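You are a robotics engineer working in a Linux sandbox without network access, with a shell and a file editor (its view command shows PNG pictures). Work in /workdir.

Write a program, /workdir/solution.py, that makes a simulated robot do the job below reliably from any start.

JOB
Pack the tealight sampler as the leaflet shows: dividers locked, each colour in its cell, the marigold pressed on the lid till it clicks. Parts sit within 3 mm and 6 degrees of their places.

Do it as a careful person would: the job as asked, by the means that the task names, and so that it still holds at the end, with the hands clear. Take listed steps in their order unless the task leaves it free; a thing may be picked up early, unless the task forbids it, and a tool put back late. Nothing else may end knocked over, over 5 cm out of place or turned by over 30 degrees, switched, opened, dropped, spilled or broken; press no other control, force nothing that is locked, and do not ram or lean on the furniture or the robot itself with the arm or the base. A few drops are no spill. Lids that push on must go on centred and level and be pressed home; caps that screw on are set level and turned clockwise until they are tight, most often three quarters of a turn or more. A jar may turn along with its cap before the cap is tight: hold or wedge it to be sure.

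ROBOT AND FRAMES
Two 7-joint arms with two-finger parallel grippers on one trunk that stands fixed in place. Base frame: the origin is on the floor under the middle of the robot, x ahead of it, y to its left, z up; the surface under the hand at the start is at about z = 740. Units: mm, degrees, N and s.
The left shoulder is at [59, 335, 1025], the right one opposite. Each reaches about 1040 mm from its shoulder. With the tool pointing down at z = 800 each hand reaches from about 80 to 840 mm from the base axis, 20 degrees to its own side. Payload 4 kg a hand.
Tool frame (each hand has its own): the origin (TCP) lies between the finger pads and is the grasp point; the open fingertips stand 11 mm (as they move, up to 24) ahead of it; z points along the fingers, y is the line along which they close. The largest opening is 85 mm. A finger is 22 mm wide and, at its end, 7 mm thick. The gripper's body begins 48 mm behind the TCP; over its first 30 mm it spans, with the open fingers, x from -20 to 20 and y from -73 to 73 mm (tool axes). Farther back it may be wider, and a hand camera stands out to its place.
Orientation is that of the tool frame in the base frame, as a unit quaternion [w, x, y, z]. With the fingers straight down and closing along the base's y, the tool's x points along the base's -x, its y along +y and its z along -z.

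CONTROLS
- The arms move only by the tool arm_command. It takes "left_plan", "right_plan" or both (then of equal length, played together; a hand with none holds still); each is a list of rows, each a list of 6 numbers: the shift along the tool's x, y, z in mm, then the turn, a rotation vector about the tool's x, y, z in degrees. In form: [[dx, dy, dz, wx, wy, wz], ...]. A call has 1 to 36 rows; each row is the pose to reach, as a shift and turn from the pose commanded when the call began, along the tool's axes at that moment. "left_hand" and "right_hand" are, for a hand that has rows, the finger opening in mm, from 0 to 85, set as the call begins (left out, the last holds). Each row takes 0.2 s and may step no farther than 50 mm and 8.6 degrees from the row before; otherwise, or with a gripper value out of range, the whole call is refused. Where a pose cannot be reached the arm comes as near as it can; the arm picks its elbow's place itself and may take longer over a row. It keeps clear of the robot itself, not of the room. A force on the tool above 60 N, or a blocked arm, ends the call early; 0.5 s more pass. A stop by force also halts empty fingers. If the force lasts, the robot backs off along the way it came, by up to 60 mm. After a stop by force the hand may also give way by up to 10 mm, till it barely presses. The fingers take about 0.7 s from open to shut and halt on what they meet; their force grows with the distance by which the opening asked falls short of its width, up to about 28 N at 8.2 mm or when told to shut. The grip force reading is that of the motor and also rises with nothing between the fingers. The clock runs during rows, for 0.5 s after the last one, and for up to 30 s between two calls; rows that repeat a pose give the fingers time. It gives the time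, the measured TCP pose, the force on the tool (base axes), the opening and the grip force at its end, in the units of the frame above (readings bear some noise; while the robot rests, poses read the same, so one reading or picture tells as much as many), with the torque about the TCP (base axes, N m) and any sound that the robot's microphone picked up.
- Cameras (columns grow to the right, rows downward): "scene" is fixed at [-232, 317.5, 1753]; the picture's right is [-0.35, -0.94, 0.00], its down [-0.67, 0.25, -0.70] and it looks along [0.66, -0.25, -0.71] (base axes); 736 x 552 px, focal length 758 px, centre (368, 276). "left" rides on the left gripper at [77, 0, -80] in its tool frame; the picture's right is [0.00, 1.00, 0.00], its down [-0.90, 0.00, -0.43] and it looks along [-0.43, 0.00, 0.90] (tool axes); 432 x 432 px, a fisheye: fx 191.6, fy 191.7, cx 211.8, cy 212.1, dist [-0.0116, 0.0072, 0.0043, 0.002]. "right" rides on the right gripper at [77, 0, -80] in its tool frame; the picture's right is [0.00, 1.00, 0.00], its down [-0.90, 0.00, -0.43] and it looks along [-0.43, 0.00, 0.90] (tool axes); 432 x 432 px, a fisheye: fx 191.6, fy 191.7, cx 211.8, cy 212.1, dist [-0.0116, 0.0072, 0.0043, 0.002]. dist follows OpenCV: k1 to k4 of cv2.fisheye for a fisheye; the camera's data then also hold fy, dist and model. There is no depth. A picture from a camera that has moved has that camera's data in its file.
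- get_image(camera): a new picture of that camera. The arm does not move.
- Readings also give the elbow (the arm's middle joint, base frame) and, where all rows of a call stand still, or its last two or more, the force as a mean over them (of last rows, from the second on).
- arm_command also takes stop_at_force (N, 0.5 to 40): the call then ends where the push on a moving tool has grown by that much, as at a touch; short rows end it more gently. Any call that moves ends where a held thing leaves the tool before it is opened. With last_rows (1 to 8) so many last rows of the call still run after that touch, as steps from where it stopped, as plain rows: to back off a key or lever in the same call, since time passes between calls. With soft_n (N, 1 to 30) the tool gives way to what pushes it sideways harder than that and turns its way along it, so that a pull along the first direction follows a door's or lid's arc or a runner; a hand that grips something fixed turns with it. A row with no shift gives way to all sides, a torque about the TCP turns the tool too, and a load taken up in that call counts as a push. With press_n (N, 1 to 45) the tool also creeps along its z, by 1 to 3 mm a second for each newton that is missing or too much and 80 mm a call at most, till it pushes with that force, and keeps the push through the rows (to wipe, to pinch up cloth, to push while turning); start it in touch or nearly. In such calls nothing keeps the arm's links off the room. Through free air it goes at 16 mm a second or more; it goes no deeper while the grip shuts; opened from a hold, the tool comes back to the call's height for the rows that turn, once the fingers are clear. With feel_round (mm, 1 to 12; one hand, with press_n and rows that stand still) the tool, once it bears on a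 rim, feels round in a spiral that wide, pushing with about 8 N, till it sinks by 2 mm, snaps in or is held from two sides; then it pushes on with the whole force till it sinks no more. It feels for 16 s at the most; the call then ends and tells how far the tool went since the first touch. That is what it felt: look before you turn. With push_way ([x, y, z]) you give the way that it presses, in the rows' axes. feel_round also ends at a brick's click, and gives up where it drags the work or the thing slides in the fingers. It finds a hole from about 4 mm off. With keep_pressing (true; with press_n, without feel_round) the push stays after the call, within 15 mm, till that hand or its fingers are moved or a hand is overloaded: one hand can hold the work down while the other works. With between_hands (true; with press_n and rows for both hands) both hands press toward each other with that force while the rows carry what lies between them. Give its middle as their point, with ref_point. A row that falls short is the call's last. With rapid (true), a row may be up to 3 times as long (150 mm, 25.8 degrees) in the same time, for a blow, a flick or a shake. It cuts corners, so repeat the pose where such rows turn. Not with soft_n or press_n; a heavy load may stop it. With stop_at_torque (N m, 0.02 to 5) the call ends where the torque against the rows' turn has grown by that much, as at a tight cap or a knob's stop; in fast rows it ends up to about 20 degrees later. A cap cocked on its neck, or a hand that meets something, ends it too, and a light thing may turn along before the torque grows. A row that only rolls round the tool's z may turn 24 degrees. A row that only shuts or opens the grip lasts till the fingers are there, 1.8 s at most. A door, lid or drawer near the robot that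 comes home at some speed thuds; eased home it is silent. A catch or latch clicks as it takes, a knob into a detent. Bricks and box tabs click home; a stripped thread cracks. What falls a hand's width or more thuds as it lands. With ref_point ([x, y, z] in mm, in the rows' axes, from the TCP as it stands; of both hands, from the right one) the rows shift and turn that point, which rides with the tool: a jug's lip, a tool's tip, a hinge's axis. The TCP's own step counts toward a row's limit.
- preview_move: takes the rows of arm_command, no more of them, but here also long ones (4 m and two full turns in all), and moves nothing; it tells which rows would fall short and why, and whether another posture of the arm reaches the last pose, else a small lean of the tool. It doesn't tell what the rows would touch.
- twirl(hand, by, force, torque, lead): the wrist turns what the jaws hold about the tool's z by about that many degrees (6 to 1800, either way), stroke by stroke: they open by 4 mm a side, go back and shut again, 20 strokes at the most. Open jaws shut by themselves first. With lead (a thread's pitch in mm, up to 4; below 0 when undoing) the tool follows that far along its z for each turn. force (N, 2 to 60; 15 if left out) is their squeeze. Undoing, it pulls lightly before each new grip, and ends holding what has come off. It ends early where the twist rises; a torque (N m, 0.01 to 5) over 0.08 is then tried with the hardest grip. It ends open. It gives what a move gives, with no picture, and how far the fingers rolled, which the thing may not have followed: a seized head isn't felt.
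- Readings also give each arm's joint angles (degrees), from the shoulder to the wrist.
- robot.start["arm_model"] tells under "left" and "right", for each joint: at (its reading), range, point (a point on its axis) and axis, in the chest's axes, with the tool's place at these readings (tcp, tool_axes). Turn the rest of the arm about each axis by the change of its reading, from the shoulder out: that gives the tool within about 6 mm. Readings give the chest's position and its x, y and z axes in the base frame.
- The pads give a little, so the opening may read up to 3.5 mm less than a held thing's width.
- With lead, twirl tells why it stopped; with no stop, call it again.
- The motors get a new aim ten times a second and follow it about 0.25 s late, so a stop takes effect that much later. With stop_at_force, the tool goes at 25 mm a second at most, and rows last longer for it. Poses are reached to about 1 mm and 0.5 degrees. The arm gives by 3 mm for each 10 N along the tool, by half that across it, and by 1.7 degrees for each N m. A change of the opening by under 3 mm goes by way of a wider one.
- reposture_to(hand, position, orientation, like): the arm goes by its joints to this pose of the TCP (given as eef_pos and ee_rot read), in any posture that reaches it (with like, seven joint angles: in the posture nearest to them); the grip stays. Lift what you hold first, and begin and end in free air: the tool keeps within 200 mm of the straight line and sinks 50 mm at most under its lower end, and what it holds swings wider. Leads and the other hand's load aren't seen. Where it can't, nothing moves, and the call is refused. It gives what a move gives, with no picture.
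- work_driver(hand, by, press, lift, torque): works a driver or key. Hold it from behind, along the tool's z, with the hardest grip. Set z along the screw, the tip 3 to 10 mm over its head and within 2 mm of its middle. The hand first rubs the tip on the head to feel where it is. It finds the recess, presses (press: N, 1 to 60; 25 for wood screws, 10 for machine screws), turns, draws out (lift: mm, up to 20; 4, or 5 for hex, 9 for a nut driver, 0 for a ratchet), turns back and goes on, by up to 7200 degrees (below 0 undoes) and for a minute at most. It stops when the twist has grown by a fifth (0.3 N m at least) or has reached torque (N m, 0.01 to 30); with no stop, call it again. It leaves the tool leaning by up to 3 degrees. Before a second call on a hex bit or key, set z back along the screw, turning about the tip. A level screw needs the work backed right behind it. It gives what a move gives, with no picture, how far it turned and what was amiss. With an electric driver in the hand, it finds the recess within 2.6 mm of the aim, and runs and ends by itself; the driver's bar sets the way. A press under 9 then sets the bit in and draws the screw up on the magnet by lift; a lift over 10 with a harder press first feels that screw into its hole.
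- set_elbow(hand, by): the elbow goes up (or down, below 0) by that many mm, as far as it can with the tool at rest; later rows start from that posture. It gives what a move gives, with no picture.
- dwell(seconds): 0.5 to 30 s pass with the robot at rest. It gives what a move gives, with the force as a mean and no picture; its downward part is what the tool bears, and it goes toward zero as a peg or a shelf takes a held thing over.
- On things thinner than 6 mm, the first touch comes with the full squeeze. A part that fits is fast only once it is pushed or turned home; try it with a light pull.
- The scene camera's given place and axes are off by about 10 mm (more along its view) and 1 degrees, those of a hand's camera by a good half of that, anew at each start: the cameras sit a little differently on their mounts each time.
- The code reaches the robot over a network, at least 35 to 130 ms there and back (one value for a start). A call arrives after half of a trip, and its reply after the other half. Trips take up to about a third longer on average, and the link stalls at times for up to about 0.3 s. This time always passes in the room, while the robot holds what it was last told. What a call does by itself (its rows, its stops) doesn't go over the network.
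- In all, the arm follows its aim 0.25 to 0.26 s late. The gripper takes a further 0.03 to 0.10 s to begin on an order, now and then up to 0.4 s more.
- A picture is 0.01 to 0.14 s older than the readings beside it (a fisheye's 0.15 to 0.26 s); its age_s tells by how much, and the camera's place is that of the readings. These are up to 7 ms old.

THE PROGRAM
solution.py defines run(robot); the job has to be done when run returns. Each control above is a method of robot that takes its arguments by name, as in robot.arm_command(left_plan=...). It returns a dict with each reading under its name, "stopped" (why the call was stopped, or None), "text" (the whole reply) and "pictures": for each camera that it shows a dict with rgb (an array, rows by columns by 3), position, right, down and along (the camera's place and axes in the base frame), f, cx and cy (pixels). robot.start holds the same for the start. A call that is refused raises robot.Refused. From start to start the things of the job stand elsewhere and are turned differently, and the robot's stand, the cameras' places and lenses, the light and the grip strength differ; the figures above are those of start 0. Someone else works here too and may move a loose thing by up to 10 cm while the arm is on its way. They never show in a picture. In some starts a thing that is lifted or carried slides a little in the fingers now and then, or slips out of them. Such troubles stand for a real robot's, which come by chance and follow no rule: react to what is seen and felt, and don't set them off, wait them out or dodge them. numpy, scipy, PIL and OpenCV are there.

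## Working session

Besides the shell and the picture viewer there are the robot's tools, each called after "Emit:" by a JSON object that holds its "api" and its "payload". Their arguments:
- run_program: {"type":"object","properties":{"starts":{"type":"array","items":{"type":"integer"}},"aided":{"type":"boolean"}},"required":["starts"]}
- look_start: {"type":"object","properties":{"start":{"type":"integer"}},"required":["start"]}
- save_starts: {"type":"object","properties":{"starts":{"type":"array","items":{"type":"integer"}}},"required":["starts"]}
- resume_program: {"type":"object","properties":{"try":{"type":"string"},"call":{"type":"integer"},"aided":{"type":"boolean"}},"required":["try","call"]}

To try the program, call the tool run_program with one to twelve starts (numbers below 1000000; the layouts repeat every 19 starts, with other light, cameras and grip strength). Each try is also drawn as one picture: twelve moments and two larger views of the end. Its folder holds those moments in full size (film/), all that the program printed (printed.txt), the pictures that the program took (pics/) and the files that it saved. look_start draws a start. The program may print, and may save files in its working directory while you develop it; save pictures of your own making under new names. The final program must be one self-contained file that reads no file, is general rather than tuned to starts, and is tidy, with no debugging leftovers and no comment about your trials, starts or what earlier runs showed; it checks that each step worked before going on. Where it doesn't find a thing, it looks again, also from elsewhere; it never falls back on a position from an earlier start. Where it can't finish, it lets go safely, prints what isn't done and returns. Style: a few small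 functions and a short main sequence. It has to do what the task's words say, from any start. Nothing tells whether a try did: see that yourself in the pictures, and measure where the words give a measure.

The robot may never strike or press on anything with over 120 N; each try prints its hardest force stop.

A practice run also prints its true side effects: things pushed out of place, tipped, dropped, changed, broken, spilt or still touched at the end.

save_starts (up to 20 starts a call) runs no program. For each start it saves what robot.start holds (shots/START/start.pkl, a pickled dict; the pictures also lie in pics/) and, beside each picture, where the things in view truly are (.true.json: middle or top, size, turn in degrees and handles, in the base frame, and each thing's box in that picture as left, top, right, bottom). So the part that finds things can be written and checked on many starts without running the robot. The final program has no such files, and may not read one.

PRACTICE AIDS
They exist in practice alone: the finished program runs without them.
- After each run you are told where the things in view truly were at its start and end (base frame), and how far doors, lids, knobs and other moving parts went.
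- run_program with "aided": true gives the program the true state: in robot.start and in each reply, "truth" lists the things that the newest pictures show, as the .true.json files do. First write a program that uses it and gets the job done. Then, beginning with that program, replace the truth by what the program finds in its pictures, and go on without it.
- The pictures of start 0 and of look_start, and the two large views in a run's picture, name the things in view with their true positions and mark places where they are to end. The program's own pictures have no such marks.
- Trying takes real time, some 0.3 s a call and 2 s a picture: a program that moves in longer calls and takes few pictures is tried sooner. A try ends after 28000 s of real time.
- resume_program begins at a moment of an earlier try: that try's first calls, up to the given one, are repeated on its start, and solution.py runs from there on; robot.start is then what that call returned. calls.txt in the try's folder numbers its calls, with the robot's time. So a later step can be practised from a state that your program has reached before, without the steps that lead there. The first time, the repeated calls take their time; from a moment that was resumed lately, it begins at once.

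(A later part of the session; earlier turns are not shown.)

```bash
cd /workdir; cat src/d_arm.py src/e_bench.py
```

```text
# ---------------------------------------------------------------- the arm

SHOULDER, LEFT_SHOULDER = np.array([60.0, -330.0, 1025.0]), np.array([60.0, 335.0, 1025.0])
UPPER_ARM, FOREARM, WRIST_TO_TCP = 421.0, 314.5, 309.5
NEAREST, FARTHEST = 255.0, 728.0
OUT_OF_REACH = 1000.0


def pointing_down(heading, lean=0.0):
    """A tool whose camera side faces the heading and whose fingers lean that way by lean."""
    return spin(heading) @ pitch(-lean) @ roll(180)


def wrist(pose):
    return pose[..., :3, 3] - WRIST_TO_TCP * pose[..., :3, 2] - SHOULDER


def joints(pose):
    """The six angles that bring the tool to a pose with the elbow straight up."""
    reach = wrist(pose)
    span = np.clip(norm(reach, axis=-1), 150, UPPER_ARM + FOREARM - 0.01)
    elbow = np.degrees(np.arccos((span ** 2 - UPPER_ARM ** 2 - FOREARM ** 2) / (2 * UPPER_ARM * FOREARM)))
    lift = np.degrees(np.arccos(reach[..., 2] / norm(reach, axis=-1))
                      - np.arccos((span ** 2 + UPPER_ARM ** 2 - FOREARM ** 2) / (2 * UPPER_ARM * span)))
    rest = pitch(-lift - elbow) @ spin(-bearing(reach)) @ pose @ spin(180)
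    bend = np.degrees(np.arccos(np.clip(rest[..., 2, 2], -1, 1)))
    turn = bearing(rest[..., 2, :2] * (-1, 1))
    return np.stack([bearing(reach), lift, elbow, bearing(rest[..., 2]), bend, turn], -1)


def tool_pose(angles):
    pan, lift, elbow, twist, bend, turn = angles.T
    return (shift(*SHOULDER) @ spin(pan) @ pitch(lift) @ shift(z=UPPER_ARM) @ pitch(elbow) @ shift(z=FOREARM)
            @ spin(twist) @ pitch(bend) @ spin(turn - 180) @ shift(z=WRIST_TO_TCP))


def strain(pose):
    """Nought for an easy pose, growing towards the arm's limits, OUT_OF_REACH or more past them."""
    span = norm(wrist(pose), axis=-1)
    _, lift, _, twist, bend, turn = np.moveaxis(joints(pose), -1, 0)
    used = np.array([1 + (span - FARTHEST) / 40, 1 + (NEAREST - span) / 50, (20 - lift) / 20, (32 - bend) / 20,
                     (bend - 95) / 18, (np.abs(twist) - 60) / 80, (np.abs(turn) - 70) / 75]).clip(0)
    return (used ** 2 + OUT_OF_REACH * (used > 1.001)).sum(0)


def within_reach(poses):
    """The poses, shifted on the level until the wrist can get there."""
    reach = wrist(poses)
    out = norm(reach[..., :2], axis=-1)
    limits = [np.sqrt(np.maximum(span ** 2 - reach[..., 2] ** 2, 1)) for span in (NEAREST, FARTHEST)]
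    return frame(reach * (1, 1, 0) * (np.clip(out, *limits) / out - 1)[..., None]) @ poses


def hand_points(opening):
    """Points on the hand's skin, in the tool frame."""
    tip, half = fingertip(opening), opening / 2
    rings = np.array([(11, half, tip), (11, half + 7, tip), (11, half + 9, tip - 12), (11, half + 12, tip - 25),
                      (14, half + 30, tip - 45), (20, half + 31, -48), (38, 40, -78), (42, 42, -160), (45, 45, -300)])
    camera = [CAMERA + (x, y, z) for x in (-20, 22) for y in (-22, 22) for z in (-20, 18)]
    return np.vstack([rings * (x, y, 1) for x in (-1, 0, 1) for y in (-1, 1)] + camera)


def in_steps(poses, step):
    """A path through the poses, from the second on, in steps that one row may take."""
    path = []
    for start, end in zip(poses, poses[1:]):
        row = as_row(inv(start) @ end)
        count = int(max(norm(row[:3]) / step, norm(row[3:]) / 8)) + 1
        path += [start @ frame(row[:3] * k / count, row[3:] * k / count) for k in range(1, count + 1)]
    return path


class Hand:
    """One hand. pose is where it reads, aim where it is without the joints' play.

    load is the thing it holds, posed in the tool frame; lost is a load that has left the fingers.
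    """

    def __init__(self, robot, side):
        self.robot, self.side, self.lens = robot, side, np.zeros(7)
        self.load = self.lost = None
        self.note(robot.start)

    def note(self, reply, wanted=None):
        turn = Rotation.from_quat(np.roll(reply[self.side + "_ee_rot"], -1)).as_rotvec(degrees=True)
        self.pose = self.aim = frame(reply[self.side + "_eef_pos"], turn)
        self.opening, self.angles = reply[self.side + "_finger_gap"], reply[self.side + "_joint angles"]
        self.stopped, self.heard = reply.get("stopped") or "", reply.get("heard") or ""
        if wanted is not None and not self.stopped and close_by(wanted, self.pose, 2, 0.6):
            error = as_row(inv(wanted) @ self.pose)
            self.aim = wanted @ frame(0.4 * error[:3], 0.4 * error[3:])
        if self.load and (self.opening < 0.5 * GRIPS[self.load.shape].width or "left the tool" in self.stopped):
            self.lost, self.load = Thing(self.load.shape, self.pose @ self.load.pose), None
            raise Trouble(f"the {self.lost.shape.name} left the fingers")

    def follow(self, poses, step=45, opening=None, **options):
        path = in_steps([self.aim, *poses], step)
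        if opening is not None:
            options[self.side + "_hand"] = float(opening)
        for first in range(0, len(path), 36):
            part = path[first:first + 36]
            options[self.side + "_plan"] = [as_row(inv(self.aim) @ pose).tolist() for pose in part]
            self.note(self.robot.arm_command(**options), part[-1])
            if self.stopped:
                break

    def settle(self, pose, step=10):
        self.follow([pose, pose], step)
        self.check_arrival(pose)

    def check_arrival(self, pose):
        if not self.stopped and not close_by(self.pose, pose, 3, 1):
            self.note(self.robot.dwell(seconds=1), pose)
        if self.stopped or not close_by(self.pose, pose, 6, 2):
            raise Trouble("the arm did not get where it was sent")

    def touch(self, pose, beyond=0, force=4):
        """Creeps down to a pose or beyond it, but stops on what it meets. Gives the height left."""
        self.follow([shift(z=-beyond) @ pose], step=2.5, stop_at_force=force)
        return self.pose[2, 3] - pose[2, 3]

    def press(self, force, path, **options):
        """Presses straight down while the tool follows a level path."""
        self.follow(path, press_n=force, push_way=(-self.aim[2, :3]).tolist(), **options)

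    def set_fingers(self, opening):
        self.follow([self.aim] * 2, opening=opening)

    def reposture(self, pose):
        """Goes to a pose by the joints, ending with the elbow up."""
        own_shoulder = shift(*(SHOULDER - LEFT_SHOULDER) * (self.side == "left"))
        pan, lift, elbow, twist, bend, turn = joints(own_shoulder @ pose).tolist()
        self.note(self.robot.reposture_to(
            hand=self.side, position=pose[:3, 3].tolist(), like=[pan, lift, 0, elbow, -twist, bend, -turn],
            orientation=np.roll(Rotation.from_matrix(pose[:3, :3]).as_quat(), 1).tolist()), pose)

    def raise_elbow(self):
        self.note(self.robot.set_elbow(hand=self.side, by=200), self.aim)

    def straighten(self):
        """Takes an easy posture high above the bench."""
        self.reposture(shift(*SHOULDER) @ spin(bearing(self.pose[:3, 3] - SHOULDER)) @ shift(400, 0, 40)
                       @ pointing_down(0))

    def look(self):
        picture = self.robot.get_image(camera=self.side)["pictures"][self.side]
        return View(picture, self.pose, self.opening, self.lens, self.load)

    def points(self):
        return np.vstack([hand_points(self.opening)] + ([self.load.corners()] if self.load else []))


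def park(helper):
    """Swings the left hand round its shoulder, away from the bench."""
    start = helper.pose
    arm = start[:3, 3] - LEFT_SHOULDER
    shares = np.linspace(0, 1, 21)[1:]
    radii = np.interp(shares, (0, 0.4), (norm(arm[:2]), 340))
    heights = np.interp(shares, (0, 0.3), (arm[2], 50))
    helper.follow([shift(*LEFT_SHOULDER) @ spin(bearing(arm) + share * (70 - bearing(arm))) @ shift(radius, 0, height)
                   @ spin(-bearing(arm)) @ shift(*-start[:3, 3]) @ start
                   for share, radius, height in zip(shares, radii, heights)])


# ---------------------------------------------------------------- the bench

CARRY_HEIGHT = 797.0
LEAFLET_LEAN, LEAFLET_HEIGHT = np.radians(25), 290.0
BENCH_END = 615.0  # along the mat from its middle; a wall stands just beyond
LEVEL_SLACK, FREE_SLACK = (6, 6, 0, 0, 0, 3), (5, 5, 4, 4, 4, 3)


def vantage(target, tools, distance):
    """Tool poses, turned as given, whose camera looks on a target from about straight above."""
    angle = np.clip(np.arcsin(tools[..., 2, 0]), np.radians(-10), np.radians(17))
    sight = np.stack([-np.sin(angle), 0 * angle, np.cos(angle)], -1)
    return frame(target[:3, 3] - tools[..., :3, 3]) @ tools @ frame(-CAMERA - distance * sight)


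class Bench:
    """What is known to lie where, and moves of the right hand that keep clear of it."""

    def __init__(self, robot):
        self.robot, self.hand, self.helper = robot, Hand(robot, "right"), Hand(robot, "left")
        self.mat = self.leaflet = self.tray = self.lid = None
        self.racks, self.loose, self.locked, self.failed_grasps = [], [], [], []
        self.cells, self.closed = [None] * len(CELLS), False

    def obstacles(self, *left_out):
        things = [self.tray, self.lid, *self.racks, *self.loose]
        return [thing for thing in things if thing and thing not in left_out]

    def leaflet_gap(self, points):
        """How far points lie before or beside the leaflet, which leans back from its foot."""
        x, y, z = np.moveaxis(apply(inv(self.leaflet.pose), points), -1, 0)
        return np.maximum(z * np.sin(LEAFLET_LEAN) - y * np.cos(LEAFLET_LEAN) - 8,
                          np.abs(x) - self.leaflet.shape.length / 2 - 30)

    def end_gap(self, points):
        return BENCH_END - apply(inv(self.mat.pose), points)[..., 0]

    def open_ground(self, points, *others):
        """Which points lie on or by the mat, and not on the given things."""
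        local = apply(inv(self.mat.pose), points)
        free = (np.abs(local[..., 0]) < 650) & (np.abs(local[..., 1] - 50) < 290) & (self.leaflet_gap(points) > 0)
        for thing in filter(None, others):
            free &= thing.outside(points) > 10
        return free

    def effort(self, poses, opening, obstacles):
        """A cost of tool poses: for the arm's strain, tight spots, far turns and earlier failures."""
        points = apply(poses, hand_points(opening))
        gaps = np.min([thing.distance(points) for thing in obstacles]
                      + [self.leaflet_gap(points), self.end_gap(points)], axis=-1)
        turning = 1 - poses[..., :3, 0] @ self.hand.pose[:3, 0]
        repeats = sum((norm(poses[..., :3, 3] - failed[:3, 3], axis=-1) < 15)
                      & (norm(poses[..., :3, :3] - failed[:3, :3], axis=(-1, -2)) < 0.6) for failed in self.failed_grasps)
        return strain(poses) + (((8 - gaps).clip(0) / 4) ** 2).sum(0) + 0.3 * turning + repeats

    def cleared(self, poses):
        """The poses, kept over the bench and raised until hand and load pass over everything."""
        overhang = self.end_gap(apply(poses, self.hand.points())).min(-1).clip(None, 0)
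        poses = frame(np.multiply.outer(overhang, self.mat.pose[:3, 0])) @ poses
        points = apply(poses, self.hand.points())
        x, y, _ = np.moveaxis(apply(inv(self.leaflet.pose), points), -1, 0)
        beside = (np.abs(x) - self.leaflet.shape.length / 2 - 35).clip(0)
        roof = TABLE_TOP + np.minimum((y + 20) / np.tan(LEAFLET_LEAN), LEAFLET_HEIGHT - 6 * beside)
        rise = (np.maximum(roof, CARRY_HEIGHT) - points[..., 2]).max(-1).clip(0)
        return within_reach(frame(np.multiply.outer(rise, (0, 0, 1))) @ poses)

    def travel(self, goal, opening=None):
        """Goes up, over by the joints and down to a pose."""
        hand = self.hand
        if hand.angles[1] < 0 or abs(hand.angles[2]) > 100:
            hand.follow([self.cleared(hand.pose)])
            hand.straighten()
        elif abs(hand.angles[2]) > 20:
            hand.raise_elbow()
        start, end = self.cleared(np.array([hand.pose, goal]))
        count = int(max(norm(end[:3, 3] - start[:3, 3]) / 28, norm(as_row(inv(start) @ end)[3:]) / 5)) + 2
        shares = (1 - np.cos(np.linspace(0, np.pi, count + 1))) / 2
        path = tool_pose(joints(start) + shares[:, None] * (joints(end) - joints(start)))
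        path[:, 2, 3] = start[2, 3] + shares * (end[2, 3] - start[2, 3])
        hand.follow([*self.cleared(path), goal, goal], opening=opening)
        hand.check_arrival(goal)

    def adjust(self, goal):
        """Goes to a pose: straight if it is close by, else by way of free air."""
        if not close_by(self.hand.pose, goal, 15, 10):
            self.travel(goal)
        self.hand.settle(goal)

    def look_from(self, pose):
        self.travel(self.cleared(pose), None if self.hand.load else 85)
        return self.hand.look()

    def look_at(self, target, distance, heading=0.0, lean=0.0):
        """A view of a target; heading counts from the way from the shoulder to it."""
        leans = np.arange(-40, 55, 5)
        wanted = vantage(target, pointing_down(bearing(target[:3, 3] - SHOULDER) + heading, leans), distance)
        poses = self.cleared(wanted)
        shifted = norm(poses[:, :3, 3] - wanted[:, :3, 3], axis=1)
        return self.look_from(poses[np.argmin(strain(poses) + ((leans - lean) / 15) ** 2 + (shifted / 40) ** 2)])

    def overview(self):
        """Views of the whole mat and its surroundings."""
        spots = [self.mat.pose @ shift(x, 20) for x in (-380, -125, 125, 380)]
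        if apart(spots[-1], self.hand.pose) < apart(spots[0], self.hand.pose):
            spots.reverse()
        across = bearing(self.mat.pose[:, 1])
        return [self.look_at(spot, 340, across - bearing(spot[:3, 3] - SHOULDER), 15) for spot in spots]


# ---------------------------------------------------------------- finding things

def facing_away(pose):
    """The pose or its half turn, whichever has its y axis pointing away from the robot."""
    return pose if pose[:2, 1] @ (pose[:3, 3] - SHOULDER)[:2] > 0 else pose @ spin(180)


def find_mat(bench):
    hand = bench.hand
    views = [View(bench.robot.start["pictures"]["right"], hand.pose, hand.opening, hand.lens)]
    for turn in (-35, 10, 55, None):
        (contrast, pose), = search(MAT, views, shift(550, -200, MAT_TOP), 450)
        pose, quality = fit(MAT, pose, views, (10, 10, 0, 0, 0, 3))
        if contrast > 0.12 and quality > 0.3:
            bench.mat = Thing(MAT, facing_away(pose))
            bench.leaflet = Thing(replace(LEAFLET, length=900), level(bench.mat.pose @ shift(y=200), TABLE_TOP))
            return
        if turn is not None:
            hand.reposture(shift(*SHOULDER) @ spin(turn) @ shift(430, 0, 50) @ pointing_down(0, 20))
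            views = views[1:] + [hand.look()]
    raise Trouble("the mat was not found")


def find_leaflet(bench, views):
    """Narrows the room kept free for the leaflet down to where its foot shows."""
    (contrast, pose), = search(LEAFLET, views, level(bench.mat.pose @ shift(y=290), TABLE_TOP), 200,
                               lambda points: apply(inv(bench.mat.pose), points)[..., 1] > 215)
    if contrast > 0.09:
        bench.leaflet = Thing(LEAFLET, pose if pose[:3, 1] @ bench.mat.pose[:3, 1] > 0 else pose @ spin(180))


def find_lid(bench, views, middle, reach):
    (contrast, pose), = search(RIBBON, views, level(middle, MAT_TOP + 15), reach, bench.open_ground)
    if contrast < 0.1:
        raise Trouble("the lid was not found")
    bench.lid = bench.lid or Thing(LID, pose)
    bench.lid.pose = pose if pose[:3, 0] @ bench.lid.pose[:3, 0] > 0 else pose @ spin(180)


def find_tray(bench, views, middle, reach):
    (contrast, pose), = search(TRAY, views, level(middle, TRAY_TOP - 4), reach,
                               lambda points: bench.open_ground(points, bench.lid))
    if contrast < 0.07:
        raise Trouble("the tray was not found")
    bench.tray = bench.tray or Thing(TRAY, pose)
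    bench.tray.pose = level(pose if pose[:3, 0] @ bench.tray.pose[:3, 0] > 0 else pose @ spin(180), TRAY_TOP)


def find_dividers(bench, views):
    def allowed(points):
        inner = bench.mat.outside(points) < -30
        return inner & np.all([thing.outside(points) > 28 for thing in bench.obstacles()], axis=0)

    bench.racks, bench.loose = [], []
    for shape, (rack, rows) in RACKS.items():
        (contrast, pose), = search(shape, views, level(bench.mat.pose, MAT_TOP + 13), 400, allowed, rows=rows)
        if contrast < 0.05:
            raise Trouble(f"the {shape.name}s were not found")
        bench.racks.append(Thing(rack, level(pose, MAT_TOP + rack.height)))
        bench.loose += [Thing(shape, level(pose, MAT_TOP + 20) @ shift(y=row)) for row in rows]


def mat_edge(bench, pose):
    """How far a spot lies beyond the mat's nearest edge, and the bearing out over that edge."""
    local = (inv(bench.mat.pose) @ pose)[:2, 3]
    past = np.abs(local) - (MAT.length / 2, MAT.width / 2)
    return past.max(), bearing(bench.mat.pose[:, past.argmax()] * local[past.argmax()])


def resting(bench, shape, pose):
    """How a disc lies at this spot: on the lid, the mat or the table, or leaning on the mat's edge."""
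    (beyond, outward), radius = mat_edge(bench, pose), shape.length / 2
    if bench.lid.beside(pose) < 0:
        return level(pose, bench.lid.pose[2, 3] + shape.height)
    if not 0 < beyond < radius:
        return level(pose, shape.height + (MAT_TOP if beyond <= 0 else TABLE_TOP))
    slope = np.arcsin(MAT.height / (radius + beyond))
    top = TABLE_TOP + radius * np.sin(slope) + shape.height * np.cos(slope)
    return shift(*pose[:2, 3], top) @ spin(outward) @ pitch(np.degrees(slope))


def find_discs(bench, views, middle, reach):
    """Renews what is known of the tealights and the marigold round a place, but for those on the tray."""
    def in_sight(thing):
        return (apart(thing.pose, middle) < reach - 5 and (thing.shape is MARIGOLD or bench.tray.beside(thing.pose) > 10)
                and any(view.sees(thing.corners()).all() for view in views))

    bench.loose = [thing for thing in bench.loose if not (thing.shape.disc and in_sight(thing))]
    for shape, least in [(colour, 0.13) for colour in TEALIGHTS] + [(MARIGOLD, 0.06)]:
        known = [thing for thing in bench.loose if thing.shape is shape]
        known += [bench.tray] * (shape is not MARIGOLD)
        known += [Thing(replace(RIBBON, length=210, width=30), bench.lid.pose)] * (shape is LAVENDER)
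        for contrast, pose in search(BLOOM if shape is MARIGOLD else shape, views, level(middle, MAT_TOP + 6), reach,
                                     lambda points: bench.open_ground(points, *known), count=6):
            if contrast > least:
                bench.loose.append(Thing(shape, resting(bench, shape, pose)))


def calibrate(bench):
    """Finds how the camera really sits on the hand, from views of the tray's rim."""
    find_tray(bench, [bench.look_at(bench.tray.pose, 260)], bench.tray.pose, 150)
    views = [bench.look_at(bench.tray.pose, *stance) for stance in
             ((250, -80, 15), (160, -80, -20), (150, -10, 0), (160, 75, 30), (190, 80, -25))]
    pose, quality = fit(TRAY, bench.tray.pose, views, (20, 20, 1, 0, 0, 5), (16, 12, 8, 5, 3, 2, 2), calibrate=True)
    if quality < 0.65:
        bench.hand.lens[:] = 0
        raise Trouble("the views of the tray do not agree")
    bench.tray.pose = pose


def survey(bench):
    views = bench.overview()
    find_leaflet(bench, views)
    find_lid(bench, views, bench.mat.pose, 600)
    find_tray(bench, views, bench.mat.pose, 400)
    calibrate(bench)
    bench.mat.pose = fit(MAT, bench.mat.pose, views, (10, 10, 0, 0, 0, 3))[0]
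    find_dividers(bench, views)
    find_discs(bench, views, bench.mat.pose, 680)


def measure_tray(bench):
    """Measures the tray anew, and seeks it if it was moved. Gives the view of it."""
    for heading in (0, 40, -40):
        view = bench.look_at(bench.tray.pose, 190, heading)
        pose, quality = fit(TRAY, bench.tray.pose, [view], LEVEL_SLACK)
        if quality > 0.7 and apart(pose, bench.tray.pose) < 10:
            bench.tray.pose = pose
            return view
        find_tray(bench, [bench.look_at(bench.tray.pose, 280, heading)], bench.tray.pose, 150)
    raise Trouble("the tray could not be measured")


def read_cells(bench):
    """Notes which colour sits in each cell. A tealight elsewhere on the tray counts as loose."""
    view, tray = measure_tray(bench), bench.tray
    bench.cells = [None] * len(CELLS)
    bench.loose = [thing for thing in bench.loose if thing.shape not in TEALIGHTS or tray.beside(thing.pose) > 10]
    for colour in TEALIGHTS:
        for contrast, pose in search(colour, [view], level(tray.pose, TRAY_TOP - 3), 130,
                                     lambda points: tray.outside(points) < 10, count=5):
            distances = [apart(pose, tray.pose @ cell) for _, cell in CELLS]
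            if contrast > 0.17 and min(distances) < 7:
                bench.cells[np.argmin(distances)] = colour
            elif contrast > 0.17:
                bench.loose.append(Thing(colour, level(pose, TRAY_TOP + 12)))


def measure_disc(bench, thing, views):
    """A disc's pose and the fit's quality. One that does not lie plainly flat is tried in many ways."""
    shape = thing.shape
    flat, quality = fit(shape, thing.pose, views, (5, 5, 0, 0, 0, 0))
    beyond, outward = mat_edge(bench, flat)
    if quality > 0.72 and tilt(flat) < 1 and not -5 < beyond < shape.length / 2 + 5:
        return flat, quality
    spot = shift(*flat[:2, 3], shape.height) @ spin(outward)
    starts = [shift(z=MAT_TOP - 2) @ spot @ pitch(slope) for slope in (0, 14, 26)] + [shift(z=TABLE_TOP) @ spot]
    if quality < 0.6:
        starts += [shift(z=TRAY_TOP) @ spot] + [shift(z=MAT_TOP + 10) @ spot @ spin(way) @ pitch(25) for way in (0, 90, 180, 270)]
    pose, quality = best_fit(shape, starts, views, (5, 5, 5, 10, 10, 0))
    pose = level(pose) if tilt(pose) < 7 else pose
    lowest = Thing(shape, pose).corners()[:, 2].min()
    sinking = min((lowest - ground for ground in (TABLE_TOP, MAT_TOP)), key=abs)
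    return shift(z=-sinking * (lowest < MAT_TOP + 4)) @ pose, quality


def measure(bench, thing, views):
    """Refines the pose of a thing that lies on the bench."""
    if thing.shape.disc:
        pose, quality = measure_disc(bench, thing, views)
    elif thing.shape is LID:
        pose, quality = best_fit(LID, [thing.pose @ shift(x) for x in (0, -12, 12)], views, FREE_SLACK)
    else:
        pose, quality = fit(thing.shape, thing.pose, views, LEVEL_SLACK)
    if quality < 0.5:
        raise Trouble(f"the {thing.shape.name} is not where it was")
    thing.pose = pose


def measure_load(hand, view):
    """Notes if the load has slid in the fingers. Tells whether it shows plainly."""
    load, view = hand.load, View(view.picture, view.tool, view.opening, view.lens)
    expected = view.tool @ load.pose
    reach = 56 if load.shape in RACKS else 7
    starts = [view.tool @ shift(x) @ load.pose for x in range(-reach, reach + 1, 7)]
    pose, quality = best_fit(load.shape, starts, [view], GRIPS[load.shape].play)
    if quality > 0.6 and (load.shape is LID or apart(pose, expected) > 2):
        load.pose = inv(view.tool) @ pose
    return quality > 0.6


def still_there(thing, view):
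    pose, quality = fit(thing.shape, thing.pose, [view], (1, 1, 0, 0, 0, 0.3), (4, 3, 2))
    return quality > 0.5 and apart(pose, thing.pose) < 3


def find_stud(bench):
    """The stud's foot in the lid's frame: of its two possible corners, the one that shows brass."""
    darkness = []
    for corner in (STUD, -STUD):
        spot = bench.lid.pose @ shift(*corner[:2], 3)
        patch = plan_view([bench.look_at(spot, 140)], level_grid(spot, 9, 0.5), blue)
        darkness.append(1 - ndimage.gaussian_filter(patch, 3)[14:23, 14:23].min() / np.percentile(patch, 80))
    return (STUD, -STUD)[np.argmax(darkness)]


def match_divider(bench, shape, near, distance, reach):
    """Looks for a stray divider from above and from both sides. Gives it and the view from above."""
    near, tray = level(near, TRAY_TOP), bench.tray.pose
    heading = (bearing(near[:, 0]) - bearing(near[:3, 3] - SHOULDER) + 90) % 180 - 90
    views = [bench.look_at(near @ shift(y=side * distance), distance, heading) for side in (0, -0.4, 0.4)]
    known = [thing for thing in bench.loose if thing.shape is shape]
    known += [Thing(shape, tray @ slot) for locked, slot in bench.locked if locked is shape]
    known += [Thing(WALL, tray @ side) for side in SIDES]

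    def stray(thing):
        ends = apply(thing.middle(), np.outer((-0.5, 0.5), (shape.length, 0, 0)))
        offsets = [apply(inv(other.middle()), ends) for other in known]
        return ends[:, 2].mean() > MAT_TOP - 9 and all(
            norm(offset[:, 1:], axis=1).max() > 5 or abs(offset[:, 0].mean()) > shape.length for offset in offsets)

    matches, slack = [(0, None)], (8, 5, 6, 8, 6, 3)
    for form in (shape, LYING[shape]):
        for contrast, pose in search(form, views[:1], near, reach, count=3,
                                     allowed=lambda points: np.min([thing.outside(points) for thing in known], axis=0) > 3):
            sight = (pose[:3, 3] - views[0].eye) / (pose[2, 3] - views[0].eye[2])
            starts = [frame(sight * (form.height - drop)) @ pose @ pitch(slope) for drop in (18, 8, -2) for slope in (0, -10, 10)]
            pose = best_fit(form, starts, views, slack)[0]
            pose, quality = best_fit(form, [pose @ roll(angle) for angle in (0, -20, 20)], views, slack)
            if quality > 0.5 and stray(Thing(form, pose)):
                pose, quality = best_fit(form, [pose @ shift(x) for x in range(-56, 57, 14)], views, slack)
                matches.append((quality + 2 * contrast, Thing(form, pose)))
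    return max(matches, key=lambda match: match[0])[1], views[0]


def top_edge_up(shape, thing, view):
    """A found divider as one that stands, or as one that lies with its top edge towards +y."""
    pose = thing.pose
    if thing.shape is shape:
        sway = np.degrees(np.arcsin(pose[2, 1]))
        return Thing(shape, pose @ roll(-sway * (abs(sway) < 20)))
    if abs(pose[2, 1]) > np.sin(np.radians(40)):
        return Thing(shape, pose @ spin(0 if pose[2, 1] > 0 else 180) @ inv(TOPPLED))
    spots = np.array(NOTCHES[shape])[:, None] + np.outer(np.arange(-3, 3.1, 0.5), (1, 0, 0))
    return Thing(thing.shape, min(pose @ spin((0, 180)), key=lambda turned: shape.tone(
        view.sample(view.project(apply(turned, spots)))).min(1).sum()))


def find_fallen(bench, shape, near):
    """Finds a divider that stands, leans or lies round a place."""
    for distance, reach in ((190, 120), (320, 260)):
        thing, view = match_divider(bench, shape, near, distance, reach)
        if thing:
            thing, view = match_divider(bench, shape, thing.pose, 165, 45)
        if thing:
            return top_edge_up(shape, thing, view)
    raise Trouble(f"the fallen {shape.name} was not found")
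```

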